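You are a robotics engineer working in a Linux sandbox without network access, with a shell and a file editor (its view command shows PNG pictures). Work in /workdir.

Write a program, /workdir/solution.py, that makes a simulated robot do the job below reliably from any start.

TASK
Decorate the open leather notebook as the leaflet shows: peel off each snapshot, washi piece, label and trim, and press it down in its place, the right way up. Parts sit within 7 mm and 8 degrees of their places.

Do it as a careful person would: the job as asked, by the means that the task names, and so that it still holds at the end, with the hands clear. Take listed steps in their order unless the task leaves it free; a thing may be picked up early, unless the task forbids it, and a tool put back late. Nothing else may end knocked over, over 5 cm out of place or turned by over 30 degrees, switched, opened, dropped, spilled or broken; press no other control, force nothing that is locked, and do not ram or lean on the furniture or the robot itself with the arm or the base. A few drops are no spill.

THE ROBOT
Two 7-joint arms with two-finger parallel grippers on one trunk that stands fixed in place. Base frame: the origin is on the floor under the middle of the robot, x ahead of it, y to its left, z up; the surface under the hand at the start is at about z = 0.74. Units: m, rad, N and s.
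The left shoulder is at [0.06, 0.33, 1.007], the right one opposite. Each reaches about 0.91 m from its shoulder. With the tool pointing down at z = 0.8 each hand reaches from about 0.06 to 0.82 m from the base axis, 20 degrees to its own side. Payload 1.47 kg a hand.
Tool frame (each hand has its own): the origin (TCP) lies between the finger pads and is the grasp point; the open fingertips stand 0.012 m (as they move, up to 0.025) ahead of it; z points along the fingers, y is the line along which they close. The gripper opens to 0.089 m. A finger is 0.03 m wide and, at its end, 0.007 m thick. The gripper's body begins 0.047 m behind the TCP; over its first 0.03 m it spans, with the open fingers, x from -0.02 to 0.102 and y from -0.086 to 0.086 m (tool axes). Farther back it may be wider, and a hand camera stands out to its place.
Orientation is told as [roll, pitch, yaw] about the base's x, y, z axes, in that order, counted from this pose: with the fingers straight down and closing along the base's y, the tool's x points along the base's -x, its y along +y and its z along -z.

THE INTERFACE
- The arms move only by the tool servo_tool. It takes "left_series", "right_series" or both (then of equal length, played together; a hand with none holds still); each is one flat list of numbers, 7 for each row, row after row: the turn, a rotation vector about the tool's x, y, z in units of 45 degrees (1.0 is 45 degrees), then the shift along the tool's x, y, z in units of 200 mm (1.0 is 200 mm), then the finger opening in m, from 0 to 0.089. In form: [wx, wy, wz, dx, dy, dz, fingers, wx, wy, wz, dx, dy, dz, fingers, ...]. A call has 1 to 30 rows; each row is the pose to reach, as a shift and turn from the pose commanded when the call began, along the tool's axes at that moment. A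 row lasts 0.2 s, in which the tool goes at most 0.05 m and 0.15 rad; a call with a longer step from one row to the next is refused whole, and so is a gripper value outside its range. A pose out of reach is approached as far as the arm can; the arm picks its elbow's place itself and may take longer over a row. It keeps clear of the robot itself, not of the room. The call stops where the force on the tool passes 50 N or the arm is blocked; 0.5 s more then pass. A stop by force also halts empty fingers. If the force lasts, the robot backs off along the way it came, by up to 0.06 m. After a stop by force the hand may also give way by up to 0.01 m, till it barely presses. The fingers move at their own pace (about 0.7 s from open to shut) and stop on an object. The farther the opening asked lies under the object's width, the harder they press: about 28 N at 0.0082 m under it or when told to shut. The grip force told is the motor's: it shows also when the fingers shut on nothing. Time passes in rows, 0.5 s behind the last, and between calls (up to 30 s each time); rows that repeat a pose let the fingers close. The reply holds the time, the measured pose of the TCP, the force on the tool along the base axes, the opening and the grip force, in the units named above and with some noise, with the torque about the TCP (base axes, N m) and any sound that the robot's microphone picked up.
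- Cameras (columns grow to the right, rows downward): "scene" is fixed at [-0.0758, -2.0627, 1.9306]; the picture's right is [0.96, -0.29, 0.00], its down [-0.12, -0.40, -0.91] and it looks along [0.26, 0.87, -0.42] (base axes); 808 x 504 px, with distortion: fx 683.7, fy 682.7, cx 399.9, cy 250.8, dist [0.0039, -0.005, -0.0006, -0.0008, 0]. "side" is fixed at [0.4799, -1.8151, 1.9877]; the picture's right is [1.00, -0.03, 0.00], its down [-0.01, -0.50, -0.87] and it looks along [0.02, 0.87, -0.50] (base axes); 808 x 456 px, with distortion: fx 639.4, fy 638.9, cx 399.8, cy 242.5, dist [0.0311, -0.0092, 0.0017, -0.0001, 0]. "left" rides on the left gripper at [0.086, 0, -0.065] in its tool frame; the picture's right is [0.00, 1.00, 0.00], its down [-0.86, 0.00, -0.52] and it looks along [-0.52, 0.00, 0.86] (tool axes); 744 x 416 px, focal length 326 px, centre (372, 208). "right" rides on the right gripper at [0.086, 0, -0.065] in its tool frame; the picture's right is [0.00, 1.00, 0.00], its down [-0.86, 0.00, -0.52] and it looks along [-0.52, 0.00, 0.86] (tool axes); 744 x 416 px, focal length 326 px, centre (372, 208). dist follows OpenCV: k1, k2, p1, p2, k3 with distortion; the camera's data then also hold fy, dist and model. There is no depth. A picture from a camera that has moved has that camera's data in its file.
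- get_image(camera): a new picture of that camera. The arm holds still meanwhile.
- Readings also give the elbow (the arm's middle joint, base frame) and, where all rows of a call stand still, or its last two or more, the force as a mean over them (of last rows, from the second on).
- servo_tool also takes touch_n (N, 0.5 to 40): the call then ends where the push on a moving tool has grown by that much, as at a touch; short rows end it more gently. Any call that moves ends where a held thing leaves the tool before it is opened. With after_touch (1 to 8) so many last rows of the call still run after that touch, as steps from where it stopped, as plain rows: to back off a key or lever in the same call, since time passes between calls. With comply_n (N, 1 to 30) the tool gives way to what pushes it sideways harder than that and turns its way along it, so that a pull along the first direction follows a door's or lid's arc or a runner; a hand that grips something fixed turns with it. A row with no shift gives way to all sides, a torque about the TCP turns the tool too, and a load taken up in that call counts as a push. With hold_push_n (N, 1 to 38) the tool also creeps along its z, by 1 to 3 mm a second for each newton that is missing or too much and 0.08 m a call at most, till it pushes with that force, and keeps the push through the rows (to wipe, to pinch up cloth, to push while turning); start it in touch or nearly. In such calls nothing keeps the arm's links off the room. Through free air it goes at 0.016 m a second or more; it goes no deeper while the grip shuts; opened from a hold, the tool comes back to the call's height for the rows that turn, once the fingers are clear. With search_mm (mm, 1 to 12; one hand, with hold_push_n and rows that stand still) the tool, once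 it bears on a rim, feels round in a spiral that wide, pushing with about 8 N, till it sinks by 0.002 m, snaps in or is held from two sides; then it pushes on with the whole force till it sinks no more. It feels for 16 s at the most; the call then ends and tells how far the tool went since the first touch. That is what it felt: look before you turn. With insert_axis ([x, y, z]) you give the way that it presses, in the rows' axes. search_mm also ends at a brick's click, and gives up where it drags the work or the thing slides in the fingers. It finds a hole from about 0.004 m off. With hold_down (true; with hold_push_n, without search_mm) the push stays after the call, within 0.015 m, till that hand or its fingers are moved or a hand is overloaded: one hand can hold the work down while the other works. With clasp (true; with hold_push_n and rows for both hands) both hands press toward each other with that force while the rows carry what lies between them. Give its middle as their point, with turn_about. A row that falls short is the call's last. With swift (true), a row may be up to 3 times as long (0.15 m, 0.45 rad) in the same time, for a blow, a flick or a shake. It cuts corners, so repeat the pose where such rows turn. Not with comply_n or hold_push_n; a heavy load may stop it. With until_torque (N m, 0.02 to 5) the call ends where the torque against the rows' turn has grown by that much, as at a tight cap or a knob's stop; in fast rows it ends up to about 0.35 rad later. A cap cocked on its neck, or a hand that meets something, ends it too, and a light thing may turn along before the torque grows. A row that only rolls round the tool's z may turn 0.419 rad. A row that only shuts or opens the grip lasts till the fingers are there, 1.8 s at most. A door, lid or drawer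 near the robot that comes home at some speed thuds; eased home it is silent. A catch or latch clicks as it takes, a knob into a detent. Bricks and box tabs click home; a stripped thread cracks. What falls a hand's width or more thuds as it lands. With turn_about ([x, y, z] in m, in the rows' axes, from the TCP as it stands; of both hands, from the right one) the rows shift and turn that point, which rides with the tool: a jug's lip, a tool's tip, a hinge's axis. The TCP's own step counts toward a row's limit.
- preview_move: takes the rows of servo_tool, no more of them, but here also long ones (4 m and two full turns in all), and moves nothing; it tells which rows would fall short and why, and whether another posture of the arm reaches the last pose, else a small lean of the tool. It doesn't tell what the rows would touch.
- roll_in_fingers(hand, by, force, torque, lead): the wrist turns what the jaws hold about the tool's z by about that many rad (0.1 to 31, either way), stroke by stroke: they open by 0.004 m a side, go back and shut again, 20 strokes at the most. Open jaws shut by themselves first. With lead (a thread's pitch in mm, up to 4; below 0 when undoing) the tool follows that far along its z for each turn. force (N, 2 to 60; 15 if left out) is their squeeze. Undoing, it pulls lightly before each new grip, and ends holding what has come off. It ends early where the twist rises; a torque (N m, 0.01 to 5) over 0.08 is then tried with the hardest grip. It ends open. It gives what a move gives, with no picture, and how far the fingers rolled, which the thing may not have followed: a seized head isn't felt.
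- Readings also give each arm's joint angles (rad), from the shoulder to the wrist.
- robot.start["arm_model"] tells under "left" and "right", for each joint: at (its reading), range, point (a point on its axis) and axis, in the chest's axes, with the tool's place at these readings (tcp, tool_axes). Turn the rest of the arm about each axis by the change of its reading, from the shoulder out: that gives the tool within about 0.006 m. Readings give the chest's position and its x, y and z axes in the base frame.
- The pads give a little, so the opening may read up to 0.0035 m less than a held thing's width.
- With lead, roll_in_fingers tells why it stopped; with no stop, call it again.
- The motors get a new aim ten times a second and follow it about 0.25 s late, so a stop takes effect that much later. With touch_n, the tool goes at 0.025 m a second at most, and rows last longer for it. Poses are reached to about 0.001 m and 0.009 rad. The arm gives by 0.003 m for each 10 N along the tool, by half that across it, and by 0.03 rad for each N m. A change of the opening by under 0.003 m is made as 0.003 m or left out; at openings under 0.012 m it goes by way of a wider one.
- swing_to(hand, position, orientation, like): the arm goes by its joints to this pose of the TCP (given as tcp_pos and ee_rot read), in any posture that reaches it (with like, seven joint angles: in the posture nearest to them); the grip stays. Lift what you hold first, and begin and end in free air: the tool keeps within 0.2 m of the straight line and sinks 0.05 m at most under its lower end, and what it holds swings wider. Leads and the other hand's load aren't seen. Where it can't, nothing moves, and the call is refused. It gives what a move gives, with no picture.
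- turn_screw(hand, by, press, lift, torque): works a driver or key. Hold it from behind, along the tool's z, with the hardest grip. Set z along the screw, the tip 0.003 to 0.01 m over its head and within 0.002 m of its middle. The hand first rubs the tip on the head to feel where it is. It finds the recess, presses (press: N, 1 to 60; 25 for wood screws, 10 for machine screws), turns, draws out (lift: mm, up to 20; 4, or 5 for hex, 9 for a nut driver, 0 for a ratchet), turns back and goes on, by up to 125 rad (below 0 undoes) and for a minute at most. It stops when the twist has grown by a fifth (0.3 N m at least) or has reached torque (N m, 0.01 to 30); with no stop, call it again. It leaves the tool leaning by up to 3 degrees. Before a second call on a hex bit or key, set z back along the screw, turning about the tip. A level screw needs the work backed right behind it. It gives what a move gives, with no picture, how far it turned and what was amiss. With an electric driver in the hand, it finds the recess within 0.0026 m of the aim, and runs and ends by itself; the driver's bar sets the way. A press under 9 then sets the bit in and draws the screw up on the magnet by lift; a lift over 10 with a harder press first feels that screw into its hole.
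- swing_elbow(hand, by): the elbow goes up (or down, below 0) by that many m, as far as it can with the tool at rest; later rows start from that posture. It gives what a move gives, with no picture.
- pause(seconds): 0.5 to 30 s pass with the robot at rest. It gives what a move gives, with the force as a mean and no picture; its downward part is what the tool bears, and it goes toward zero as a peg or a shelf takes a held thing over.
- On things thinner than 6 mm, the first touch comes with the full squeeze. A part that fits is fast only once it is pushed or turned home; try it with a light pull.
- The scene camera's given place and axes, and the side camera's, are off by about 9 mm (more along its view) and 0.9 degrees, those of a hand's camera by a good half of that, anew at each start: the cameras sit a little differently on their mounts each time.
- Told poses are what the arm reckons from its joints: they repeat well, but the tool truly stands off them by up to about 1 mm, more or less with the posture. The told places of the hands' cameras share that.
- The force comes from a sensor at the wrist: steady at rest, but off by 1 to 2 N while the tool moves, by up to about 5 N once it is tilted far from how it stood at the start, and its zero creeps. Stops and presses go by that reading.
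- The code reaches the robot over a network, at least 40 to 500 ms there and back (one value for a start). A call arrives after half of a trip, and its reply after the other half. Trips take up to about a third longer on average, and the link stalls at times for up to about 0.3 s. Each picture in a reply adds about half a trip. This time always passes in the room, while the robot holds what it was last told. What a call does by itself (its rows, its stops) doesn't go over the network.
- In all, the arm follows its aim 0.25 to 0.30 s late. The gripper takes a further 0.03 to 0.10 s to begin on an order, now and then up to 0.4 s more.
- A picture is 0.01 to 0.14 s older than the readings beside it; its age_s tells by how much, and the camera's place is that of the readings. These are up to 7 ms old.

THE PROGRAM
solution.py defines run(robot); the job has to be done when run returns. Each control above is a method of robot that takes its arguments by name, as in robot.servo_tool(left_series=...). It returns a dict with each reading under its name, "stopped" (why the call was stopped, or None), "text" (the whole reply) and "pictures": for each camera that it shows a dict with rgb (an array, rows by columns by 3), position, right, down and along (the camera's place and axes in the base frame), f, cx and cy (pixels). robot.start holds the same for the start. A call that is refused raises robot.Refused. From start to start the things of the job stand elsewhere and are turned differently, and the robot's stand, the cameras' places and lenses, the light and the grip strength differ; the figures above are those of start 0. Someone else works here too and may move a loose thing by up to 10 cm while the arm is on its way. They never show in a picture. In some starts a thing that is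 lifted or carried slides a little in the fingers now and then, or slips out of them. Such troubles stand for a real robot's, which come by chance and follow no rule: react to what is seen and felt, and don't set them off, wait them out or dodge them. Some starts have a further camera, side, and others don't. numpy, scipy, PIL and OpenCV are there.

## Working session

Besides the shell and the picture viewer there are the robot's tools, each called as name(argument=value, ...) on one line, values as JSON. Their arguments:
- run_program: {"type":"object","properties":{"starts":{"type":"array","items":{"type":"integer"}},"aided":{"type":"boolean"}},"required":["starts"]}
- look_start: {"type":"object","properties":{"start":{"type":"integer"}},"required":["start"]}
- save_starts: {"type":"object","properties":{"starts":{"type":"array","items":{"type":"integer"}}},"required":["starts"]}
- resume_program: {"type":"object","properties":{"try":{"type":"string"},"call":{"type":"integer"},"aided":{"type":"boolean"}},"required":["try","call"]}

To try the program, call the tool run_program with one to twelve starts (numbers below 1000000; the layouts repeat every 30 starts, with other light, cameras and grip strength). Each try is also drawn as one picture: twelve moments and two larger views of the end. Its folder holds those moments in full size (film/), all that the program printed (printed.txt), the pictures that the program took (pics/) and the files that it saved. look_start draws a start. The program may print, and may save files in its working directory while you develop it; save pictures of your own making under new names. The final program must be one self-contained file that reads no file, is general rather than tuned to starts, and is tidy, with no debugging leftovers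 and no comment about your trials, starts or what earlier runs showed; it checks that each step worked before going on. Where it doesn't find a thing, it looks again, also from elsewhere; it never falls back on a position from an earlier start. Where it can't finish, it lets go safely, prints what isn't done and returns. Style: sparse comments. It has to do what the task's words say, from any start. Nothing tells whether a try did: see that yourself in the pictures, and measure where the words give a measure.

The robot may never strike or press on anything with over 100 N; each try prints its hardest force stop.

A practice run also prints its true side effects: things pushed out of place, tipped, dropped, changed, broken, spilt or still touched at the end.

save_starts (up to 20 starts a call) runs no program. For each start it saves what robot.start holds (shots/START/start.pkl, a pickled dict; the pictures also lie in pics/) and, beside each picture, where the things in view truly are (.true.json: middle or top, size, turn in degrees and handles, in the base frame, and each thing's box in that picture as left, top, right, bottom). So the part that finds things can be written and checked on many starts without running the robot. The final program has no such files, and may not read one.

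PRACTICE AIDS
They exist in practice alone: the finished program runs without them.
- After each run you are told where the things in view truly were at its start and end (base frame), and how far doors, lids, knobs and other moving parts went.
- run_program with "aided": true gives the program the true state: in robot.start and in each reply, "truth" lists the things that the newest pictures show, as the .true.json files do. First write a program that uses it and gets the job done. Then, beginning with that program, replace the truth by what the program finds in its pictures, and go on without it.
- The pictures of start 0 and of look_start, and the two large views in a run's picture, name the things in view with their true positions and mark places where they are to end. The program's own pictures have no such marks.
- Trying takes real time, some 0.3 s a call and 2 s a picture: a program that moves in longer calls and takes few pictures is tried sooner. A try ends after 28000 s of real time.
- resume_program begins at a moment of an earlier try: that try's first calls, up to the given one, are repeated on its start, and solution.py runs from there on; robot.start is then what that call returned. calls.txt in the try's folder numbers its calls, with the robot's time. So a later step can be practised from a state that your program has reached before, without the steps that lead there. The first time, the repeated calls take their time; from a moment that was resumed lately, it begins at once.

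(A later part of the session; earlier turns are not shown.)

```bash
cd /workdir && cat src/c_parts.py src/d_eyes.py
```

```text
# ---------------------------------------------------------------- the kit and the leaflet's plan

TRIM = 5 * MM          # thickness of the trims
BOOK = 13 * MM         # height of the pages over the board
PAGES_HALF = (105 * MM, 110 * MM)
SHELF_HALF = (32.5 * MM, 135 * MM)
SHELVES = [(x * MM, y * MM, z * MM) for x, z in [(-78.5, 34), (72.5, 66)] for y in (280, -280)]

Part = namedtuple("Part", "name shape colour length width x y turn")
PLAN = [Part(name, shape, colour, *(v * MM for v in figures), turned) for name, shape, colour, *figures, turned in [
    ("snow snapshot", "paper", (160, 168, 175), 76, 58, -23.7, -67.8, 0),
    ("sunset snapshot", "paper", (135, 88, 82), 56, 78, 67.1, -55.0, 0),
    ("meadow snapshot", "paper", (135, 160, 130), 56, 78, -41.3, 55.4, 0),
    ("lake snapshot", "paper", (65, 72, 92), 80, 60, 57.4, 62.4, 0),
    ("teal washi", "paper", (183, 188, 184), 80, 16, 26.8, -54.7, -90),
    ("beige washi", "paper", (196, 175, 125), 80, 16, 2.4, 58.3, -90),
    ("blue washi", "paper", (70, 78, 125), 80, 16, 58.1, 16.9, 0),
    ("red washi", "paper", (210, 125, 115), 80, 16, -71.5, -59.8, -90),
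    ("pink label", "paper", (215, 145, 168), 50, 18, -93.2, -72.8, -90),
    ("yellow label", "paper", (215, 165, 50), 50, 18, -86.1, 73.2, -90),
    ("wax seal", "disc", (160, 60, 62), 25, 25, -86.4, 25.7, 0),
    ("gold star", "star", (205, 165, 65), 26, 27, -43.4, -19.6, 0),
    ("purple heart", "heart", (155, 110, 178), 23, 26, -4.4, -19.5, 0),
    ("mint button", "disc", (115, 185, 168), 22, 22, -91.6, -24.3, 0),
]]


def overhang(part):
    """How far a part stands out over the front of its shelf."""
    return 22 * MM if part.shape == "paper" else 4 * MM


# ---------------------------------------------------------------- seeing

class Outline(namedtuple("Outline", "points normals")):
    """Points along level edges, with the outward normal at each."""

    @classmethod
    def round(cls, corners, spacing, z=0.0):
        corners = np.c_[corners, np.full(len(corners), z)]
        points, normals = [], []
        for a, b in zip(corners, np.roll(corners, -1, 0)):
            length = np.linalg.norm(b - a)
            count = max(1, round(length / spacing))
            points += [a + (b - a) * (k + 0.5) / count for k in range(count)]
            normals += [np.cross(b - a, UP) / length] * count
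        return cls(np.array(points), np.array(normals))

    @classmethod
    def box(cls, x0, x1, y0, y1, spacing, z=0.0):
        return cls.round([(x0, y0), (x1, y0), (x1, y1), (x0, y1)], spacing, z)

    @classmethod
    def join(cls, outlines):
        return cls(*(np.concatenate(column) for column in zip(*outlines)))


class Picture:
    def __init__(self, hand, data, opening):
        self.hand, self.f, self.centre = hand, data["f"], np.array([data["cx"], data["cy"]])
        self.told = np.array(data["position"]), np.array([data["right"], data["down"], data["along"]]).T
        self.rgb = data["rgb"].astype(np.float32)
        fingers = np.zeros(self.rgb.shape[:2], np.uint8)
        for side in (1, -1):
            for section in FINGER:
                corners = [(x, side * (opening / 2 + y), tip_ahead(opening) + z) for x, y, z in section]
                pixels = self.pixels((np.array(corners) - CAMERA_PLACE) @ CAMERA_AXES, hand.mount)
                cv2.fillConvexPoly(fingers, cv2.convexHull(pixels.astype(np.int32)), 1)
        self.rgb[fingers > 0] = np.nan

    def pixels(self, told_points, mount):
        local = (told_points - mount[:3]) @ Rotation.from_rotvec(mount[3:]).as_matrix()
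        return self.centre + self.f * local[..., :2] / np.maximum(local[..., 2:], 0.01)

    def project(self, points):
        return self.pixels((points - self.told[0]) @ self.told[1], self.hand.mount)

    def cast(self, pixels, height, mount):
        """Where the pixels' rays meet a level plane."""
        eye = self.told[0] + self.told[1] @ mount[:3]
        axes = self.told[1] @ Rotation.from_rotvec(mount[3:]).as_matrix()
        rays = np.c_[(pixels - self.centre) / self.f, np.ones(len(pixels))] @ axes.T
        return eye + rays * ((height - eye[2]) / rays[:, 2:])

    def sample(self, points):
        """Colours at a grid of points; NaN where they are hidden or out of the picture."""
        pixels = (self.project(points) - 0.5).astype(np.float32)
        return cv2.remap(self.rgb, pixels, None, cv2.INTER_LINEAR, borderValue=(np.nan,) * 3)

    def plan(self, frame, half, pixel):
        x, y = np.mgrid[-half[0]:half[0] + 1, -half[1]:half[1] + 1] * pixel
        return self.sample(frame.origin + np.stack([x, y, 0 * x], -1) @ turn("z", frame.yaw).T)

    def edges(self, outline, frame, reach):
        """The pixels of the steepest fall in brightness across the outline, their points, and how many were in sight."""
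        points, normals = frame.origin + outline.points @ turn("z", frame.yaw).T, outline.normals @ turn("z", frame.yaw).T
        stretch = np.linalg.norm(self.project(points + MM * normals) - self.project(points), axis=1) / MM
        offsets = np.arange(-reach - 2, reach + 2.1, 0.5) / stretch[:, None]
        tone = self.sample(points[:, None] + offsets[..., None] * normals[:, None]).mean(-1)
        fall = gaussian_filter1d(-np.gradient(tone, axis=1), 1.2, axis=1)
        rows, at = np.arange(len(points)), 2 + np.argmax(np.nan_to_num(fall[:, 2:-2]), axis=1)
        before, peak, after = (fall[rows, at + k] for k in (-1, 0, 1))
        in_sight = np.isfinite(fall).all(1)
        good = in_sight & (peak > 0.04 * tone[rows, at]) & (peak > before) & (peak > after)
        shift = 0.25 * (before - after)[good] / (before - 2 * peak + after)[good] / stretch[good]
        found = points[good] + (offsets[rows, at][good] + shift)[:, None] * normals[good]
        return self.project(found), Outline(outline.points[good], outline.normals[good] * stretch[good, None]), in_sight.sum()


Match = namedtuple("Match", "frame score")
FINE = 0.5 * MM        # pixel of a close look
SEEN = 0.25            # least scores of what is really there: a part's outline, its print, the notebook, its rims
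PRINT_SEEN = 0.42
BOOK_SEEN = 0.44
RIM_SEEN = 0.55
BOOK_OUTLINE = Outline.box(-0.105, 0.105, -0.110, 0.110, 0.01)
PAGE_RIMS = Outline.join([Outline.box(-0.1056, 0.105, y0, y1, 3 * MM) for y0, y1 in [(-0.110, -0.0002), (0.0002, 0.110)]])
SHELF_OUTLINE = Outline.join([Outline.box(x - SHELF_HALF[0], x + SHELF_HALF[0], y - SHELF_HALF[1], y + SHELF_HALF[1], 0.025, z)
                              for x, y, z in SHELVES])


def outline_of(part):
    if part.shape == "paper":
        return Outline.box(-part.length / 2, part.length / 2, -part.width / 2, part.width / 2, 4 * MM)
    t = np.linspace(0, 2 * np.pi, 10 if part.shape == "star" else 30, endpoint=False)
    corners = np.c_[np.cos(t), np.sin(t)]
    if part.shape == "star":
        corners[1::2] *= 0.5
    if part.shape == "heart":
        corners = np.c_[13 * np.cos(t) - 5 * np.cos(2 * t) - 2 * np.cos(3 * t) - np.cos(4 * t), np.sin(t) ** 3]
    corners = ((corners - corners.min(0)) / np.ptp(corners, axis=0) - 0.5) * (part.length, part.width)
    return Outline.round(corners, 3 * MM, TRIM)


def around(degrees, step):
    return np.arange(-degrees, degrees + step / 2, step)


def contrast(inner, outer, bright):
    step = (inner - outer) / (inner + outer + 30)
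    step = step.mean(-1) if bright else np.sqrt((step ** 2).mean(-1))
    return step / (np.abs(step) + 0.15)


def unlikeness(seen, colour, slack=0.1):
    """How far two colours lie apart, with little weight on how bright they are."""
    ratio = np.log((seen + 20) / (np.array(colour) + 20))
    return 2 * np.maximum(ratio.std(-1) - slack, 0) + 0.15 * np.maximum(np.abs(ratio.mean(-1)) - 3 * slack, 0)


def search(pictures, outline, guess, reach, turns, pixel, colour=None, bright=False, in_sight=0.4):
    """The level shift and turn from the guess at which the outline shows best in the pictures."""
    steps = np.ceil(np.ones(2) * reach / pixel).astype(int)
    rim = int(np.linalg.norm(outline.points[:, :2], axis=1).max() / pixel) + 4
    size, best = 2 * steps + 1, Match(guess, -np.inf)
    plans = {z: [picture.plan(guess.moved(z=z), steps + rim, pixel) for picture in pictures]
             for z in set(outline.points[:, 2])}
    tones = np.array(plans[outline.points[0, 2]]).mean(-1)
    white = np.percentile(np.r_[tones[tones > 0], 50], 90)

    def window(plan, cell):
        i, j = rim + np.round(cell[:2]).astype(int)
        return plan[i:i + size[0], j:j + size[1]]

    for yaw in turns:
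        total, seen, inside = np.zeros(size), np.zeros(size), np.zeros((*size, 3))
        for z, point, normal in zip(outline.points[:, 2], *(column @ turn("z", yaw).T for column in outline)):
            for plan in plans[z]:
                value = contrast(*(window(plan, point / pixel + side * 1.4 * normal) for side in (-1, 1)), bright)
                visible = np.isfinite(value)
                total += np.where(visible, value, 0)
                seen += visible
                if colour:
                    inside += np.nan_to_num(window(plan, 0.6 * point / pixel)) * visible[..., None]
        score = total / np.maximum(seen, in_sight * len(outline.points))
        if colour:
            score -= unlikeness(inside / np.maximum(seen, 1)[..., None] * 230 / white, colour)
        at = np.unravel_index(np.argmax(score), score.shape)
        if score[at] > best.score:
            best = Match(guess.moved(*(at - steps) * pixel, yaw=yaw), score[at])
    return best


def pinpoint(picture, part, guess):
    """The frame of a trim, or of a sheet on its shelf, in a picture from close by; or None."""
    outline, turning = outline_of(part), part.shape != "disc"
    sought = outline
    if part.shape == "paper":
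        front = [(overhang(part) - part.length / 2, np.sign(y) * part.width / 2 + y * MM, 0) for y in (-6, -3, 3, 6)]
        sought = Outline.join([outline, Outline(np.array(front), np.array([(-1.0, 0, 0)] * 4))])
    rough = search([picture], sought, guess, 16 * MM, around(24 * turning, 2), MM, part.colour)
    if rough.score > SEEN:
        return search([picture], outline, rough.frame, 2 * MM, around(2 * turning, 0.5), FINE).frame


def detail(plan):
    """The print without the shading, and where it is in sight."""
    tone, seen = np.nan_to_num(np.log(plan + 20)), np.isfinite(plan).astype(np.float32)
    fine, coarse = (cv2.GaussianBlur(tone, (0, 0), blur) / (cv2.GaussianBlur(seen, (0, 0), blur) + 1e-6) for blur in (1, 6))
    return (fine - coarse) * seen, seen


def portray(picture, part, frame):
    """How a sheet will look on a pale page."""
    half = np.array([part.length, part.width]) / 2 / FINE
    white = np.nanpercentile(picture.plan(frame, (half + 16).astype(int), FINE).mean(-1), 95)
    sheet = picture.plan(frame, (half - 1).astype(int), FINE)
    return detail(np.pad(sheet, ((5, 5), (5, 5), (0, 0)), constant_values=0.85 * white))[0]


def match_print(picture, portrait, guess, reach, turns):
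    steps, best = round(reach / FINE), Match(guess, -np.inf)
    for frame in (guess.moved(yaw=yaw) for yaw in turns):
        plan, seen = detail(picture.plan(frame, np.array(portrait.shape[:2]) // 2 + steps, FINE))
        both, found, sought = (cv2.matchTemplate(a, b, cv2.TM_CCORR) for a, b in
                               [(plan, portrait), (plan ** 2, np.ones_like(portrait)), (seen, portrait ** 2)])
        score = both / np.sqrt(found.clip(1e-3) * sought.clip(max(sought[steps, steps], 1e-3)))
        at = np.unravel_index(np.argmax(score), score.shape)
        if score[at] > best.score:
            best = Match(frame.moved(*(np.array(at) - steps) * FINE), score[at])
    return best


def recognise(picture, portrait, guess):
    """The frame at which a portrait shows in a picture from close by, or None."""
    match = match_print(picture, portrait, guess, 18 * MM, around(16, 1))
    if match.score > PRINT_SEEN:
        return match.frame


def fit_pages(pictures, starts, calibrate=False):
    """Fits the notebook to the rims of its pages; to calibrate, also the camera's seat on its mount."""
    hand, book = pictures[0].hand, starts[0]
    spread = np.array([10, 10, 2, 0.5] + [2.5, 2.5, 2.5, 4.5, 4.5, 4.5] * calibrate)
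    for reach in (4, 6, 4, 3) if calibrate else (4, 3):
        found = []
        for picture, start in zip(pictures, starts):
            # Where the notebook's side faces the camera, it hides the step in brightness.
            clear = ((start.local(picture.told[0]) - PAGE_RIMS.points) * PAGE_RIMS.normals).sum(1) < 0
            clear |= np.abs(PAGE_RIMS.points[:, 1]) < MM
            found.append(picture.edges(Outline(PAGE_RIMS.points[clear], PAGE_RIMS.normals[clear]), start, reach))

        def unpack(v):
            return book.moved(*v[:2] * MM, yaw=v[2]), v[4:] * MM if calibrate else hand.mount

        def misses(v):
            frame, mount = unpack(v)
            gaps = [((frame.local(picture.cast(pixels, frame.origin[2], mount)) - rim.points) * rim.normals).sum(1)
                    for picture, (pixels, rim, _) in zip(pictures, found)]
            return np.r_[0.7 * np.arcsinh((np.concatenate(gaps) - v[3]) / 0.7), v / spread]

        solution = least_squares(misses, np.r_[np.zeros(4), hand.mount / MM][:len(spread)])
        book, hand.mount = unpack(solution.x)
        starts = [book] * len(pictures)
    fitting = np.abs(solution.fun[:-len(spread)]) < 0.8
    return Match(book, fitting.sum() / max(40, sum(in_sight for _, _, in_sight in found)))


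def shelf_items(pictures, shelf):
    """What lies on a white shelf: the middle of its front end, how far back it reaches, its width and its colour."""
    pixel, margin = 1.5 * MM, 3
    picture = min(pictures, key=lambda p: np.linalg.norm(p.told[0] - shelf.origin))
    plan = picture.plan(shelf, (round(SHELF_HALF[0] / pixel), round(SHELF_HALF[1] / pixel) - 2), pixel)[margin:] + 10
    # Towards the back, each part ends in a sharp step up to white; a shadow fades out.
    steps = (plan[3:] / plan[:-3]).max(-1) > 1.18
    runs, count = label(median_filter(steps.any(0), 3))
    for columns in (np.flatnonzero(runs == k + 1) for k in range(count)):
        back = int(np.percentile([np.flatnonzero(np.r_[True, column])[-1] for column in steps.T[columns]], 70))
        middle = plan[:, columns[len(columns) // 4:len(columns) - len(columns) // 4]]
        colour = 240 * middle[:max(back - 2, 1)].mean((0, 1)) / np.nan_to_num(middle, nan=1).max(0).mean(0) - 10
        yield (shelf.moved(-SHELF_HALF[0], (columns.mean() - len(runs) // 2) * pixel),
               (back + margin - 1) * pixel, len(columns) * pixel, np.nan_to_num(colour))


def find_board(pictures, book):
    rough = search(pictures, SHELF_OUTLINE, book, 0.12, around(21, 1.5), 4 * MM, bright=True).frame
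    return search(pictures, SHELF_OUTLINE, rough, 6 * MM, around(1, 0.25), 1.5 * MM, bright=True).frame


def sort_out(pictures, board, parts):
    """The frames of those parts that lie on the shelves."""
    items = [item for shelf in SHELVES for item in shelf_items(pictures, board.moved(*shelf))]
    costs = np.zeros((len(parts), len(items)))
    for i, part in enumerate(parts):
        for j, (_, back, width, colour) in enumerate(items):
            costs[i, j] = (abs(back - part.length + overhang(part)) / 0.04 + abs(width - part.width) / 0.03 +
                           unlikeness(colour, part.colour, slack=0))
    return {parts[i]: items[j][0].moved(parts[i].length / 2 - overhang(parts[i]))
            for i, j in zip(*linear_sum_assignment(costs.clip(max=1.0))) if costs[i, j] < 1.0}
```

```bash
cd /workdir && cat src/e_sheet.py
```

```text
# ---------------------------------------------------------------- handling paper

BITE = 9 * MM          # how far the lower finger goes under a tab
AHEAD = 1.5 * MM
GRIP = 9.5 * MM        # how much of the tab then lies between the shut fingers
SLOT = 4 * MM          # an opening that holds a flap so lightly that it can slide
DIPS = [(38, 68), (38, 74), (44, 68), (50, 74), (56, 68), (62, 74), (68, 74)]
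UPRIGHT = 97

# yaw: of the tool, from the part; side: which finger is the lower one; pick, lay: the fingers' dip in degrees
Grasp = namedtuple("Grasp", "hand yaw side pick lay")


def lagging(poses):
    """The arm follows a row later than the fingers do, so it is sent a row ahead."""
    return [pose._replace(width=before.width) for before, pose in zip(poses, [*poses[1:], poses[-1]])]


class Sheet:
    """Tool poses for a paper part at a frame. The third with the tab is a flap that folds up at a hinge."""

    def __init__(self, part, frame, grasp):
        self.flap = part.length / 3
        self.hinge = frame.moved(self.flap - part.length / 2)
        self.yaw, self.side = frame.yaw + grasp.yaw, grasp.side

    def pose(self, x, z, dip, width=0.0):
        return tips_at(self.hinge.at(x, 0, z), self.yaw, (90 - dip) * self.side, width, self.side)

    def under(self, raised, dip, width, bite=BITE, ahead=0.0):
        """The lower finger under the end of the flap, which is raised by so many degrees."""
        t, d = np.radians([raised, dip])
        return self.pose(ahead - self.flap * np.cos(t) + bite * np.cos(d), self.flap * np.sin(t) - bite * np.sin(d), dip, width)

    def scoop(self, dip):
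        """Raises the flap on one finger. The tab would jam if it had to slide up the pad,
        so the finger comes from deep below, and moves as for a part that lies a little farther off."""
        behind, d = 3 * MM, np.radians(dip)
        deep = BITE + (behind + AHEAD) / np.cos(d)
        gap = 3 * MM + (deep * np.sin(d) + 1.5 * MM) / np.cos(d)
        way = [self.under(0, dip, gap, bite, -2 * behind) for bite in (-8 * MM, 4 * MM)]
        way += [self.under(0, dip, gap, deep, -behind)] * 2
        return way + [self.under(raised, dip, gap, ahead=AHEAD) for raised in np.linspace(0, dip - 30, 5)]

    def pinch(self, dip, gap):
        """Catches the flap between the fingers before its spring can tear the part loose, then shuts on it."""
        widths = [*np.arange(gap, 0.013, -0.004), 0.008]
        way = lagging([self.under(dip - 28, dip, width, ahead=AHEAD) for width in widths])
        way += [self.under(dip - less, dip, width) for less, width in [(16, 0.008), (8, 0.008)]]
        return way + [self.under(dip, dip, 0.0)] * 3

    def unroll(self, dip):
        """From hanging with its far end on the surface to lying flat but for the flap."""
        d, rest, free = np.radians(dip), 2 * self.flap, self.flap - GRIP
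        x0, z0, bow = rest * (1 - np.cos(d)), rest * np.sin(d), rest * d / 3
        return [self.pose(x - free * np.cos(d), z + free * np.sin(d), dip)
                for x, z in [(x0, z0), (0.55 * x0, 0.85 * z0), (0.3 * bow * d, bow), (0, 0)]]

    def stand_up(self, dip):
        """Folds the flap upright, then eases the grip."""
        free = self.flap - GRIP
        way = [self.pose(-free * np.cos(d), free * np.sin(d), np.degrees(d)) for d in np.radians(np.linspace(dip, UPRIGHT, 4)[1:])]
        return way + [way[-1]._replace(width=SLOT)]

    def astride(self, z, width):
        """The fingers on both sides of the upright flap, the front one over the hinge."""
        return tips_at(self.hinge.at(z=z), self.yaw, (90 - UPRIGHT) * self.side, width, -self.side)

    def pin(self, depth):
        """The fingers slide down the flap and press on the part."""
        return [self.astride(-depth, 0.0)._replace(width=SLOT)] * 3

    def spread(self, depth):
        """The front finger stays while the other lets the flap down."""
        return lagging([self.astride(-depth, width) for width in np.linspace(SLOT, self.flap + 6 * MM, 5)])
```

```bash
cd /workdir && cat src/f_job.py
```

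```text
# ---------------------------------------------------------------- the job

WORKSPACE = Frame(np.array([0.50, 0.0, 0.755]), 0.0)
SURVEY_SPOTS = [(0.40, 0.20), (0.33, 0.28), (0.48, 0.20)]
ELBOW_ROOM = 0.38      # to the left of the notebook's middle; blinds and a wall stand beyond
PRESS = 19.0


def over(frame, grasp, height, width=0.0, dip=90):
    return tips_at(frame.at(z=height), frame.yaw + grasp.yaw, (90 - dip) * grasp.side, width)


def view(frame, grasp):
    return over(frame, grasp, 0.09, 0.06, 80)


def press_spots(part, frame):
    if part.shape != "paper":
        return [frame.moved(z=TRIM)]
    side = part.width / 2 - 15 * MM
    rows = [side, -side] if side > 3 * MM else [0]
    return [frame.moved(x * part.length / 3, y) for k, x in enumerate([0, 1, -1]) for y in rows[::(-1) ** k]]


def taking_route(part, grasp, frame):
    sheet = Sheet(part, frame, grasp)
    scoop, hanging = sheet.scoop(grasp.pick), sheet.unroll(grasp.pick)[0]
    return [scoop[0].shifted(0.085 * UP), scoop[2], hanging, hanging.shifted(0.06 * UP)]


def laying_route(part, grasp, frame):
    sheet = Sheet(part, frame, grasp)
    hanging, *_, flat = sheet.unroll(grasp.lay)
    return [sheet.unroll(78)[0].shifted(0.085 * UP), hanging, flat, sheet.pin(0)[0]]


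def moving_route(grasp, start, goal):
    return [view(start, grasp), over(start, grasp, 0), over(goal, grasp, 0), view(goal, grasp)]


def pressing_route(part, grasp, frame):
    return [view(frame, grasp), *(over(spot, grasp, 0) for spot in press_spots(part, frame))]


def near(frame, goal, shift, degrees):
    return np.linalg.norm(goal.local(frame.origin)[:2]) <= shift and abs((frame.yaw - goal.yaw + 180) % 360 - 180) <= degrees


def well_placed(part, frame, goal):
    """A trim is easily set right, but a sheet may stick already."""
    return near(frame, goal, 6 * MM, 7) if part.shape == "paper" else near(frame, goal, 3 * MM, 4.5)


class Job:
    def __init__(self, robot):
        self.robot = robot
        self.hands = [Hand(robot, "left"), Hand(robot, "right")]
        self.book = self.board = WORKSPACE
        self.shelved, self.homes, self.portraits, self.tried = {}, {}, {}, []
        self.depth = 8 * MM

    def target(self, part):
        return self.book.moved(part.x, part.y, yaw=part.turn)

    def make_room(self, hand):
        for other in self.hands:
            if other is not hand:
                other.park()

    # ------------------------------------------------------------ looking

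    def look(self, hand):
        data = self.robot.get_image(camera=hand.name)["pictures"][hand.name]
        return Picture(hand, data, float(hand.read("grip_width")))

    def overlook(self, hands, x, y, spread, height=0.39):
        """Pictures from high up, with the hands to both sides of a spot."""
        for hand in sorted(hands, key=lambda hand: hand.pose.tcp[1] * hand.sign):
            spot = np.array([x, y + spread * hand.sign, self.book.origin[2] + height])
            hand.begin([Pose(spot, 0.0, 0.0, 0.0, hand.pose.width)], within=0.1)
        return [self.look(hand) for hand in hands]

    def spot_book(self, pictures):
        guess = Frame(np.r_[WORKSPACE.origin[:2], self.book.origin[2]], 0.0)
        match = max((search([picture], BOOK_OUTLINE, guess, (0.22, 0.32), around(36, 3), 4 * MM, bright=True, in_sight=0.9)
                     for picture in pictures), key=lambda m: m.score)
        if match.score > BOOK_SEEN:
            self.book = match.frame
        return match.score > BOOK_SEEN

    def find_book(self, hands):
        if not any(self.spot_book(self.overlook(hands, x, 0, spread)) for x, spread in SURVEY_SPOTS):
            raise Trouble("the notebook is not to be seen")

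    def view_shelves(self, count):
        self.find_book(self.hands)
        return self.overlook(self.hands, *self.book.at(-0.10 - 0.03 * count)[:2], 0.25 + 0.03 * count)

    def rough_book(self, picture, reach):
        return search([picture], BOOK_OUTLINE, self.book, reach, around(4, 1), 1.5 * MM, bright=True).frame

    def track_book(self, picture):
        """Follows the notebook, which lies loose. Returns whether it showed where it was expected."""
        match = fit_pages([picture], [self.book])
        if match.score < RIM_SEEN or np.linalg.norm(match.frame.origin - self.book.origin) > 1.5 * MM:
            match = max(match, fit_pages([picture], [self.rough_book(picture, 0.015)]), key=lambda m: m.score)
        if match.score >= RIM_SEEN:
            self.book = match.frame
        return match.score >= RIM_SEEN

    def hover(self, part, grasp, route):
        """Begins a route over the part's place, and looks where the notebook lies now."""
        for _ in range(3):
            grasp.hand.begin(route(part, grasp, self.target(part)))
            picture = self.look(grasp.hand)
            if self.track_book(picture):
                return picture
            self.find_book([grasp.hand])
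        raise Trouble("the notebook is not where it was seen")

    def touch_page(self, hand):
        hand.begin([tips_at(self.book.at(0, 0.03 * hand.sign, z), 90 * hand.sign) for z in (0.12, 0)])
        hand.move(hand.pose.shifted(-0.08 * UP))
        if not hand.feel(0.08, 3, 4 * MM):
            raise Trouble("the page is not to be felt")
        hand.move(hand.pose.shifted(5 * MM * UP))
        hand.feel(0.012, 4)
        self.book = Frame(np.r_[self.book.origin[:2], hand.tip_height()], self.book.yaw)
        hand.rise(hand.pose.tcp[2] + 0.08)

    def calibrate(self, overview):
        """Learns how the camera sits on its mount, from views of the notebook all round."""
        hand, pictures = overview.hand, [overview]
        for yaw, lean in [(90, 20), (90, -20), (180, 0), (270, 20), (270, -20)]:
            for back in (0.0, 0.04, 0.08):
                pose = tips_at(self.book.at(-back, back * hand.sign / 2), self.book.yaw + yaw * hand.sign, lean, 0.089)
                pose = pose.shifted(0.02 * pose.axes[:, 0] - 0.11 * pose.axes[:, 2])
                if hand.arm.best_posture([pose])[1] > 0.3:
                    hand.begin([pose], within=0.03)
                    pictures.append(self.look(hand))
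                    break
        match = fit_pages(pictures, [self.rough_book(picture, 0.025) for picture in pictures], calibrate=True)
        if len(pictures) < 3 or match.score < RIM_SEEN:
            raise Trouble(f"the {hand.name} camera's views of the notebook do not agree")
        self.book = match.frame

    def prepare(self, count):
        overviews = self.view_shelves(count)
        for overview in overviews:
            arm = overview.hand.arm
            arm.elbow_room = max(arm.elbow_room, self.book.origin[1] + ELBOW_ROOM)
            self.make_room(overview.hand)
            if overview is overviews[0]:
                self.touch_page(overview.hand)
                self.spot_book(overviews)
            self.calibrate(overview)
        self.take_stock(overviews, PLAN)
        return True

    def take_stock(self, overviews, parts):
        self.board = find_board(overviews, self.book)
        self.shelved = sort_out(overviews, self.board, parts)

    def find(self, part, count):
        """Roughly where the part lies."""
        if count or part not in self.shelved:
            self.take_stock(self.view_shelves(count), PLAN[PLAN.index(part):])
        if part in self.homes:
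            return self.seek(part)
        if part not in self.shelved:
            raise Trouble("it does not show on the shelves")
        return self.shelved[part]

    def seek(self, part):
        """Looks for a part that got away: on its shelf, on the pages and, if it is a trim, on the board."""
        x, y, z = min(SHELVES, key=lambda shelf: np.linalg.norm(shelf - self.homes[part]))
        hand, matches = self.hands[int(y < 0)], []
        self.make_room(hand)
        for place, half, doubt in [(self.board.moved(x, y, z), SHELF_HALF, 0), (self.book, PAGES_HALF, 0),
                                   (self.board.moved(x / 2, 0.7 * y, -BOOK), (0.13, 0.23), 0.1)]:
            pictures = self.overlook([hand], *place.at(-0.05)[:2], 0, 0.2)
            if part.shape != "paper":
                turns = around({"disc": 0, "star": 36, "heart": 180}[part.shape], 9)
                frame, score = search(pictures, outline_of(part), place, half, turns, MM, part.colour)
                matches.append(Match(frame, score - SEEN - doubt))
            elif not doubt:
                frame, score = match_print(pictures[0], self.portraits[part], place, max(half), around(180, 4))
                matches.append(Match(frame, score - PRINT_SEEN))
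        match = max(matches, key=lambda m: m.score)
        if match.score < 0:
            raise Trouble("it is not to be found")
        return match.frame

    def behold(self, part, picture, guess):
        frame = recognise(picture, self.portraits[part], guess) if part in self.portraits else pinpoint(picture, part, guess)
        if frame is None:
            raise Trouble("it does not show where it should")
        return frame

    def inspect(self, part, grasp):
        return self.behold(part, self.hover(part, grasp, pressing_route), self.target(part))

    # ------------------------------------------------------------ choosing a grasp

    def grasps(self, part, routes):
        """The ways to take a part that leave the arm some ease, the best first."""
        # A star lies still between the fingers with one point against two.
        ways = [(yaw, 0, 90, 90) for yaw in ((18, -18, 162, 198) if part.shape == "star" else (0, 180))]
        if part.shape == "paper":
            ways = [(180 + 90 * side, side, *dips) for side in (1, -1) for dips in DIPS]
        merits = {}
        for grasp in (Grasp(hand, *way) for hand in self.hands for way in ways):
            ease = np.array([min(grasp.hand.arm.best_posture(route)[1], 0.7) for route in routes(grasp)])
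            if ease.min() > -0.25:
                # Wide sheets stick hardest, and come off best with the fingers held low.
                merits[grasp] = np.log(ease + 0.3).sum() - grasp.pick * part.width - self.tried.count((part, grasp))
        return sorted(merits, key=merits.get, reverse=True)

    def choose(self, part, routes):
        """Returns a grasp, with its hand at the start of the first route."""
        for grasp in self.grasps(part, routes):
            route = routes(grasp)[0]
            self.make_room(grasp.hand)
            grasp.hand.begin(route)
            if grasp.hand.reaches(route):
                self.tried.append((part, grasp))
                return grasp
        raise Trouble("it is out of reach")

    # ------------------------------------------------------------ paper parts

    def peel(self, part, grasp, source):
        hand, sheet = grasp.hand, Sheet(part, source, grasp)
        start, *scoop = sheet.scoop(grasp.pick)
        hand.move(start.shifted(0.03 * UP))
        hand.move(start, step=0.015, within=1.5 * MM)
        unloaded = hand.read("force")[2]
        hand.play(*scoop)
        hand.play(*sheet.pinch(grasp.pick, start.width))
        hand.play(hand.pose.shifted(4.5 * MM * UP), step=2.5 * MM)
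        for degrees in (3, 4, 5, 6, None):
            if unloaded - hand.read("force")[2] < 2:
                break
            if not degrees:
                raise Trouble("it does not come off")
            hand.wiggle(degrees)
            hand.play(hand.pose.shifted(1.5 * MM * UP))
        flat, *lifting = sheet.unroll(grasp.pick)[::-1]
        hand.play(*(pose.shifted(hand.pose.tcp - flat.tcp) for pose in lifting), step=6 * MM)
        hand.rise(self.book.origin[2] + 0.14 + part.length)

    def lay(self, part, grasp):
        hand = grasp.hand
        hand.check_hold()
        self.hover(part, grasp, laying_route)
        hand.check_hold()
        aim, flat = self.target(part), self.portraits[part].copy()
        flat[:len(flat) // 3 + 7] = 0
        for last in (False, False, True):
            # It is checked with its hinge clear of the page, as it would stick if it were pressed.
            sheet = Sheet(part, aim.moved(-MM), grasp)
            way = [pose.shifted(5 * MM * UP) for pose in sheet.unroll(grasp.lay)]
            hand.move(way[0].shifted(6 * MM * UP), step=0.02, within=2 * MM)
            unloaded = hand.read("force")[2]
            hand.play(*way, step=6 * MM)
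            picture = self.look(hand)
            still = self.track_book(picture)
            frame = recognise(picture, flat, self.target(part).moved(z=2.5 * MM))
            if last or still and (frame is None or near(frame, self.target(part), 3.5 * MM, 3.5)):
                break
            hand.play(hand.pose.shifted(4 * MM * UP))
            if hand.read("force")[2] < unloaded - 2.5:
                break
            hand.play(*way[-2::-1], way[0].shifted(6 * MM * UP), step=6 * MM)
            if still:
                target = self.target(part)
                aim = aim.moved(*0.8 * frame.local(target.origin)[:2], yaw=0.6 * (target.yaw - frame.yaw))
            else:
                self.hover(part, grasp, laying_route)
                aim = self.target(part)
        self.release(hand, sheet, grasp.lay)

    def release(self, hand, sheet, dip):
        """Pins the part before letting go, or the springy flap would push it away."""
        hand.let_slip(*sheet.stand_up(dip))
        unloaded = hand.read("force")[2]
        for depth in 0.6 * self.depth + np.arange(3) * 4 * MM:
            hand.let_slip(*sheet.pin(depth))
            if hand.tip_height() < self.book.origin[2] + 1.5 * MM or hand.read("force")[2] - unloaded > PRESS:
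                break
        hand.let_slip(*sheet.spread(0.5 * self.depth))
        hand.play(hand.pose.shifted(0.02 * UP), step=7 * MM)
        hand.resync()

    def transfer(self, part, guess):
        """Peels a sheet off its shelf and lays it in its place. Returns the grasp."""
        if part in self.homes:
            home = self.board.moved(*self.homes[part])
            if not well_placed(part, guess, home):
                self.fetch(part, guess, home)
            guess = home
        target = self.target(part)
        grasp = self.choose(part, lambda grasp: [taking_route(part, grasp, guess), laying_route(part, grasp, target),
                                                 pressing_route(part, grasp, target)])
        picture = self.look(grasp.hand)
        frame = pinpoint(picture, part, guess)
        if frame is None:
            raise Trouble("it is not where it was seen")
        self.homes.setdefault(part, self.board.local(frame.origin))
        self.portraits[part] = portray(picture, part, frame)
        self.peel(part, grasp, frame)
        self.lay(part, grasp)
        return grasp

    # ------------------------------------------------------------ trims and loose sheets

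    def slide(self, grasp, start, goal):
        """Draws a loose sheet along under the fingertips, too lightly to make it stick."""
        hand = grasp.hand
        start, goal = start.moved(8 * MM), goal.moved(8 * MM)
        hand.move(over(start, grasp, 0.012), within=1.5 * MM)
        hand.play(over(start, grasp, 2 * MM), step=3 * MM)
        hand.settle(2)
        hand.play(over(goal, grasp, hand.pose.tcp[2] - over(start, grasp, 0).tcp[2]), step=4 * MM)
        hand.move(hand.pose.shifted(0.02 * UP), step=7 * MM)

    def carry(self, part, grasp, start):
        """Keeps the trim low, so that it would not fall far."""
        hand, shut = grasp.hand, part.width - 8 * MM
        hand.move(over(start, grasp, 0.015, part.width + 0.014), within=1.5 * MM)
        if hand.feel(13.8 * MM, 6, 3 * MM) and hand.tip_height() > start.origin[2] + 3 * MM:
            raise Trouble("the fingers do not get down beside it")
        hand.play(*(hand.pose._replace(width=width) for width in (part.width - 2 * MM, shut)))
        hand.play(hand.pose.shifted(5 * MM * UP))
        hand.move(over(start, grasp, self.book.at(z=0.055)[2] - start.origin[2], shut), over(self.target(part), grasp, 0.055, shut),
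                  step=0.02)
        hand.check_hold()
        if not self.track_book(self.look(hand)):
            self.find_book([hand])
            hand.begin([over(self.target(part), grasp, height, shut) for height in (0.055, 0)])
        hand.move(over(self.target(part), grasp, 0.012, shut), within=1.5 * MM)
        hand.check_hold()
        hand.let_slip(over(self.target(part), grasp, 1.2 * MM, shut))
        hand.play(hand.pose._replace(width=part.width + 8 * MM))
        hand.move(hand.pose.shifted(0.012 * UP), step=5 * MM)

    def shift(self, part, grasp, frame, goal):
        if part.shape == "paper":
            self.slide(grasp, frame, goal)
        else:
            self.carry(part, grasp, frame)

    def fetch(self, part, guess, goal):
        """Moves a trim, or a sheet that has come loose. Returns the grasp."""
        grasp = self.choose(part, lambda grasp: [moving_route(grasp, guess, goal), pressing_route(part, grasp, goal)])
        frame = self.behold(part, self.look(grasp.hand), guess)
        self.homes.setdefault(part, self.board.local(frame.origin))
        if not well_placed(part, frame, goal):
            self.shift(part, grasp, frame, goal)
        return grasp

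    # ------------------------------------------------------------ every part

    def press(self, part, grasp, frame):
        hand, spots = grasp.hand, press_spots(part, frame)
        hand.move(over(spots[0], grasp, 0.012), within=2 * MM)
        unloaded, last = hand.read("force")[2], spots[0]
        for spot in spots:
            for _ in range(3):
                heights = [5 * MM, 2.5 * MM, 0, -2.5 * MM, *[-self.depth] * 3]
                hand.play(*[over(last, grasp, 5 * MM)] * 2, *(over(spot, grasp, height) for height in heights), step=0.016)
                force, last = hand.read("force")[2] - unloaded, spot
                self.depth = np.clip(self.depth + (PRESS - force) * 0.3 * MM, 3 * MM, 14 * MM)
                if force > 0.7 * PRESS:
                    break
            else:
                raise Trouble("it could not be pressed down firmly")
        hand.move(hand.pose.shifted(0.025 * UP))

    def stick(self, part, guess):
        if part.shape == "paper" and guess.origin[2] > self.book.origin[2] + 0.02:
            grasp = self.transfer(part, guess)
        else:
            grasp = self.fetch(part, guess, self.target(part))
        frame = self.inspect(part, grasp)
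        for _ in range(3):
            if not well_placed(part, frame, self.target(part)):
                self.shift(part, grasp, frame, self.target(part))
                frame = self.inspect(part, grasp)
        self.press(part, grasp, frame)
        return near(self.inspect(part, grasp), self.target(part), 7 * MM, 8)

    def let_go(self):
        """Sets down what a hand may still hold, and draws the hands back."""
        for hand in self.hands:
            try:
                hand.resync()
                if hand.pose.tcp[2] < 1.25:
                    if hand.holds():
                        hand.feel(hand.pose.tcp[2] - self.book.origin[2], 3, 8 * MM)
                    hand.play(hand.pose._replace(width=min(float(hand.read("grip_width")) + 0.03, 0.089)))
                    hand.move(hand.pose.shifted(-0.03 * hand.pose.axes[:, 2]), step=0.01, within=0.03)
                    hand.rise(CLEAR)
            except (Trouble, self.robot.Refused) as trouble:
                print(f"Drawing back: {trouble}")

    def attempt(self, name, step, tries):
        for count in range(tries):
            try:
                return step(count)
            except (Trouble, self.robot.Refused) as trouble:
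                print(f"{name}: {trouble}")
                self.let_go()
        return False


def run(robot):
    job = Job(robot)
    left = [part.name for part in PLAN]
    if job.attempt("Getting ready", job.prepare, 2):
        left = [part.name for part in PLAN
                if not job.attempt(part.name, lambda count: job.stick(part, job.find(part, count)), 4)]
    for hand in job.hands:
        job.attempt("Parking", lambda _: hand.park(), 2)
    print(f"Not done: {', '.join(left)}" if left else "All parts are pressed down in their places.")
```

```bash
cd /workdir && cat exp/dbg.py && cat tools/mk.sh tools/log.sh tools/ed.py tools/shots.py tools/score.py && cat exp/tb3.py && ls
```

```text
# ======== practice wrapper
import time as _time
np.set_printoptions(precision=1,suppress=True,linewidth=200)
ELB=[0,0]; KNOWN={}; CUR=[None,None]
class Spy:
    def __init__(self,robot): self.r=robot; self.start=robot.start; self.Refused=robot.Refused; self.t=0; self.n=0; self.note(robot.start)
    def note(self,r):
        for t in r.get('truth',None) or []: KNOWN[t['name']]=t
        if 'time_s' in r: self.t=r['time_s']
        return r
    def __getattr__(self,k):
        def call(**a):
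            self.n+=1; t0=self.t
            try: r=self.note(getattr(self.r,k)(**a))
            except self.Refused as e: print('    REFUSED',k,self.t,e); raise
            if r.get('stopped') and 'as was asked' not in r['stopped']: print('    STOP',self.t,r['stopped'])
            if k=='preview_move' and globals().get('SWINGS') and 'fall short' in r['text']: print('      pv',len(list(a.values())[0])//7,r['text'][r['text'].index('(')+1:][:70])
            if k=='swing_to' and globals().get('SWINGS'): print('      swing',a['hand'],round(r['time_s']-t0,1),np.array(r[a['hand']+'_joint angles']))
            if k in('servo_tool','swing_to'):
                for h in('left','right'):
                    if h+'_elbow' in r and h=='left': ELB[0]=max(ELB[0],r[h+'_elbow'][1]); ELB[1]=max(ELB[1],r[h+'_joint angles'][3])
                    elif h+'_elbow' in r: ELB[1]=max(ELB[1],r[h+'_joint angles'][3])
            snd=[l for l in r['text'].split('\n') if 'sound' in l or 'heard' in l]
            if snd: print('    SOUND',self.t,snd)
            return r
        return call
def _true(key):
    for n,t in KNOWN.items():
        if key in n: return t
def _book():
    t=_true('notebook'); return t and Frame(np.array([*t['centre'][:2],0.753]),t['yaw']+90)
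def _part(part):
    t=_true(part.name.split()[0])
    return t and Frame(np.array([*t['centre'][:2],t['foot_top_z'][0]]),t['yaw']+(0 if 'washi' in part.name or 'label' in part.name else 90))
def _diff(true,f): return '' if not true or not f else f'{true.local(f.origin)*1e3} {f.yaw-true.yaw:.1f}'
def _wrap(owner,name,after):
    old=getattr(owner,name) if owner else globals()[name]
    def new(*a,**k):
        r=old(*a,**k); after(r,*a,**k); return r
    setattr(owner,name,new) if owner else globals().__setitem__(name,new)
LAST=[]
def _s(r,*a,**k): LAST.append(r); del LAST[:-3]
_wrap(None,'search',_s)
FIT=[None]
def _f(r,*a,**k): FIT[0]=r
_wrap(None,'fit_pages',_f)
def _T(job): return f'[{job.robot.t:.0f}s #{job.robot.n}]'
_wrap(Job,'spot_book',lambda r,j,p: print(_T(j),'spot_book',r,round(LAST[-1].score,2),_diff(_book(),j.book)))
_wrap(Job,'calibrate',lambda r,j,p: print(_T(j),'calibrated',p.hand.name,p.hand.mount*1e3,round(FIT[0].score,2),j.book.origin*1e3,_diff(_book(),j.book)))
_wrap(None,'sort_out',lambda r,pics,b,parts: print('  shelved',len(r),'of',len(parts),'missing',[p.name for p in parts if p not in r],'max err',max([np.linalg.norm(_part(p).origin-f.origin)*1e3 for p,f in r.items() if _part(p)]+[0])))
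_wrap(Job,'track_book',lambda r,j,p: None if r and (not _book() or np.linalg.norm(_book().origin[:2]-j.book.origin[:2])<.003) else print('   ',_T(j),'book',r,round(FIT[0].score,2),j.book.origin[:2]*1e3,round(j.book.yaw,1),'err',_diff(_book(),j.book)))
_wrap(Job,'choose',lambda r,j,p,s: (CUR.__setitem__(0,p),CUR.__setitem__(1,j),print(_T(j),p.name,r.hand.name,*r[1:])))
def _p(r,pic,part,guess):
    sc=LAST[-2 if r else -1].score; j=CUR[1]
    on=r and r.origin[2]<j.book.origin[2]+.02
    print('   ',_T(j),'pinpoint',round(sc,2),'from guess',_diff(guess,r),'err',_diff(_part(part),r),('TRUE OFF '+_diff(_book().moved(part.x,part.y,yaw=part.turn),_part(part))) if on and _book() else '')
_wrap(None,'pinpoint',_p)
def _r(r,pic,look,g):
    part=CUR[0]; j=CUR[1]; flat=not look[0].any()
    print('   ',_T(j),'flat' if flat else 'onpage',_diff(g,r) or 'NONE',*([] if flat or not _book() else ['TRUE OFF',_diff(_book().moved(part.x,part.y,yaw=part.turn),_part(part))]))
_wrap(None,'recognise',_r)
_play=Hand.play; FORCES=[]
def play(self,*p,**k):
    _play(self,*p,**k); FORCES.append(self.read('force').round(0))
    if k.get('step')==.016 and not 12<self.read('force')[2]<28: print('      odd press',self.read('force'),'tip',round(self.tip_height()*1e3-753,1),'cmd',round((p[-1].tcp[2]-self.read('tcp_pos')[2])*1e3,1),self.read('joint angles'))
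Hand.play=play
def _forces(tag):
    def f(r,j,part,g,*a):
        print('   ',_T(j),tag,'w',round(g.hand.read('grip_width')*1e3,1),*(['q',g.hand.read('joint angles')] if tag=='peel' else []),' '.join('%d,%d,%d'%tuple(x) for x in FORCES if np.abs(x).max()>2.5 and (tag!='press' or not 14<x[2]<25))); FORCES.clear()
    return f
for _n in('peel','lay','press','shift'): _wrap(Job,_n,_forces(_n))
_wrap(Job,'seek',lambda r,j,p: print(_T(j),'seek',p.name,'z',round((r.origin[2]-j.book.origin[2])*1e3),'err',_diff(_part(p),r),'tilt',(_true(p.name.split()[0]) or {}).get('tilt')))
_wrap(None,'match_print',lambda r,pic,look,g,reach,t: reach>.02 and print('      print',round(r.score,2)))
_wrap(None,'search',lambda r,pics,o,g,reach,*a,**k: isinstance(reach,tuple) and len(a)>2 and print('      outline',round(r.score,2)))
_wrap(Hand,'settle',lambda r,h,f: print('      settle',h.read('force'),'tip',round(h.tip_height()*1e3,1)))
_mv=Hand.move; _rng=np.random.default_rng(int(_time.time()))
def move(self,*p,**k):
    key=CUR[0] and CUR[0].name.split()[0]
    if key in globals().get('DROP',[]) and self.holds() and np.linalg.norm((p[-1].tcp-self.pose.tcp)[:2])>.06:
        DROP.remove(key); u=_rng.uniform(.3,1); a=p[0] if len(p)>1 else self.pose; w=self.pose.width
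        _mv(self,a,p[-1]._replace(tcp=a.tcp+u*(p[-1].tcp-a.tcp)),**k); print('    DROPPING',key,round(u,2))
        self.play(self.pose._replace(width=w+.03),self.pose._replace(width=w+.03),self.pose._replace(width=w))
    _mv(self,*p,**k)
Hand.move=move
_peel=Job.peel
def peel(self,part,grasp,source):
    key=part.name.split()[0]
    if key in globals().get('PUSH',[]): PUSH.remove(key); source=source.moved(.007); print('    PUSHING',key)
    _peel(self,part,grasp,source)
Job.peel=peel
def _e(r,j,*a):
    if ELB[0]>j.hands[0].arm.elbow_room+.01 or ELB[1]>3.02: print('    ELBOW y %.3f (room %.3f) q4 %.2f'%(ELB[0],j.hands[0].arm.elbow_room,ELB[1]))
    ELB[:]=0,0
_wrap(Job,'stick',_e); _wrap(Job,'prepare',_e)
_wrap(Hand,'wiggle',lambda r,h,d: print('    wiggle',d,h.read('force')))
import pickle as _pickle, os as _os
_look=Job.look; SHOT=[0]
def look(self,hand):
    p=_look(self,hand); p.meta=dict(told=p.told,f=p.f,centre=p.centre,rgb=np.nan_to_num(p.rgb).astype(np.uint8),nan=np.isnan(p.rgb[...,0]),mount=hand.mount,truth=dict(KNOWN),book=tuple(self.book),t=self.robot.t); return p
Job.look=look
def _keep(kind,pic,part,guess):
    SHOT[0]+=1; _pickle.dump(dict(pic.meta,kind=kind,part=part.name,guess=tuple(guess)),open(f'shot{SHOT[0]:03d}.pkl','wb'))
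_wrap(None,'pinpoint',lambda r,pic,part,guess:_keep('pin',pic,part,guess))
_wrap(None,'recognise',lambda r,pic,look,guess:_keep('pin' if look[0].any() else 'flat',pic,CUR[0],guess))
def _stage(self,*p,**k):
    if globals().get('STAGES') and CUR[0] and self.read('tcp_pos')[2]<.80:
        self.robot.get_image(camera=self.name); t=_true(CUR[0].name.split()[0]); part=CUR[0]
        print('      stage',self.robot.t,'F',self.read('force'),'w',self.read('grip_width')*1e3,'tipz',round((self.read('tcp_pos')[2]-tip_ahead(self.read('grip_width'))*-self.pose.axes[2,2]-.753)*1e3,1),_diff(_book().moved(part.x,part.y,yaw=part.turn),_part(part)),t['tilt'],t['foot_top_z'],_book().origin[:2]*1e3)
_wrap(Hand,'play',lambda r,*a,**k:_stage(*a,**k))
_run=run
def run(robot):
    if 'RESUME' in globals():
        robot.start=dict(_pickle.load(open('/workdir/shots/0/start.pkl','rb')),**robot.servo_tool(**{RESUME['hand']+'_series':[0,0,0,0,0,0,RESUME['width']]}))
        def prepare(self,count):
            self.book=Frame(np.array([*RESUME['book'],.753]),0.)
            for h in self.hands:
                h.mount=np.array(RESUME[h.name])*1e-3; h.resync(); h.arm.elbow_room=max(h.arm.elbow_room,self.book.origin[1]+ELBOW_ROOM)
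            xy=dict(lake=(58,297),meadow=(46,192),sunset=(46,-192),snow=(56,-297),yellow=(45,382),pink=(45,-382),beige=(-92,215),teal=(-92,165),red=(-92,-165),blue=(-92,-215),wax=(-103,290),gold=(-102,360),purple=(-103,-290),mint=(-103,-360))
            self.shelved={p:self.book.moved(*np.array(xy[p.name.split()[0]])*1e-3,.066 if xy[p.name.split()[0]][0]>0 else .034) for p in PLAN}
            return True
        Job.prepare=prepare
    if 'ONLY' in globals(): PLAN[:]=[p for k in ONLY for p in PLAN if p.name.split()[0]==k]
    if globals().get('NOPRESS'): Job.press=lambda *a:None
    spy=Spy(robot); _run(spy); print('END',spy.t,spy.n,_time.process_time(),'book',CUR[1] and (CUR[1].book.origin*1e3,round(CUR[1].book.yaw,1)))
#!/bin/bash
cd /workdir; cat src/a_head.py src/b_hand.py src/c_parts.py src/d_eyes.py src/e_sheet.py src/f_job.py > solution.py
if [ "$1" = dbg ]; then cat exp/dbg.py >> solution.py; [ -n "$2" ] && echo "ONLY='$2'.split()" >> solution.py; fi
python3 -m py_compile solution.py && python3 -m pyflakes solution.py 2>/dev/null; wc -l solution.py
#!/bin/bash
grep -v "press w 0.0 $\|shift w [0-9.]* $" /workdir/runs/$1*/printed.txt | sed 's/  */ /g; s/\[ /[/g; s/ \]/]/g; s/from guess/g/' | awk -F'[[s]' -v a=${2:-0} -v b=${3:-9999} '{ if (match($0,/\[[0-9]+s #/)) t=substr($0,RSTART+1,RLENGTH-4)+0; if (t>=a && t<=b) print }' | cut -c1-190
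def sub(f,a,b):
    s=open(f).read(); assert s.count(a)==1,(f,a,s.count(a)); open(f,'w').write(s.replace(a,b))
def between(f,a,z,b):
    s=open(f).read(); assert s.count(a)==1,(f,a,s.count(a)); i=s.index(a); j=s.index(z,i+1); open(f,'w').write(s[:i]+b+s[j:])
A,B,C,D,S,J=[f'/workdir/src/{n}.py' for n in('a_head','b_hand','c_parts','d_eyes','e_sheet','f_job')]
exec(open('/workdir/tools/off.py').read())
import pickle
def load(f):
    d=pickle.load(open(f,'rb')); p=Picture.__new__(Picture)
    p.hand=types.SimpleNamespace(mount=d['mount']); p.f=d['f']; p.centre=d['centre']; p.told=d['told']
    p.rgb=d['rgb'].astype(np.float32); p.rgb[d['nan']]=np.nan
    part=[q for q in PLAN if q.name==d['part']][0]
    t=[v for k,v in d['truth'].items() if part.name.split()[0] in k][0]
    true=Frame(np.array([*t['centre'][:2],d['guess'][0][2]]),t['yaw']+(0 if 'washi' in part.name or 'label' in part.name else 90))
    return p,part,Frame(*d['guess']),true,d
def planview(p,frame,half=(130,90),px=.0005):
    im=np.nan_to_num(p.plan(frame,half,px)).astype(np.uint8)[::-1,::-1,::-1].copy(); return im
exec(open('/workdir/tools/shots.py').read())
def evaluate(files,thr=3):
    out=[]; import time
    for f in files:
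        p,part,g,t,d=load(f); on=g.origin[2]<.77
        if on and part.shape=='paper':
            L=look.copy()
            if d['kind']=='flat': L[:len(L)//3+7]=0; t=t.moved(-part.length/6*(1-np.cos(np.radians(68))))
            t0=time.time(); r=recognise(p,L,g); dt=time.time()-t0
        else:
            r=pinpoint(p,part,g)
            if part.shape=='paper' and r: look=portray(p,part,r)
        kind=d['kind']+('P' if on else 'S')+part.shape[0]
        e=t.local(r.origin)[:2]*1e3 if r else np.array([99,99]); y=0 if part.shape=='disc' else r.yaw-t.yaw if r else 99
        out.append((kind,*e,y))
        if np.hypot(*e)>thr or abs(y)>2.9: print('  ',f[5:8],f[-7:-4],kind,part.name,e,round(y,1))
    for k in sorted({o[0] for o in out}):
        a=np.array([o[1:] for o in out if o[0]==k]); print(k,len(a),'rms',np.sqrt((a**2).mean(0)))
    print(dt)
if __name__=='__main__': evaluate(sorted(sum((glob.glob(f'runs/{a}*/shot*.pkl') for a in sys.argv[1:]),[])))
exec(open('/workdir/tools/shots.py').read())
sys.path.insert(0,'/workdir/tools'); from mont import mont
ims=[]
for f in sys.argv[1:]:
    p,part,g,t,d=load(f); book=Frame(*d['book']); tb=[v for k,v in d['truth'].items() if 'notebook' in k][0]; tb=Frame(np.array([*tb['centre'][:2],book.origin[2]]),tb['yaw']+90)
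    im=np.nan_to_num(p.rgb).astype(np.uint8)[...,::-1].copy()
    for fr,c in((book,(0,0,255)),(tb,(0,255,0))):
        for q in p.project(fr.origin+PAGE_RIMS.points@turn('z',fr.yaw).T): cv2.circle(im,tuple(int(x) for x in q),1,c,-1)
    for s in (book,tb): m=fit_pages([p],[s]); print(f[-7:-4],round(m.score,2),tb.local(m.frame.origin)*1e3)
    ims.append(im)
mont(ims,2,rot=True,scale=.9)
__pycache__
exp
old
pics
runs
shots
solution.py
src
start0
tools
view
```

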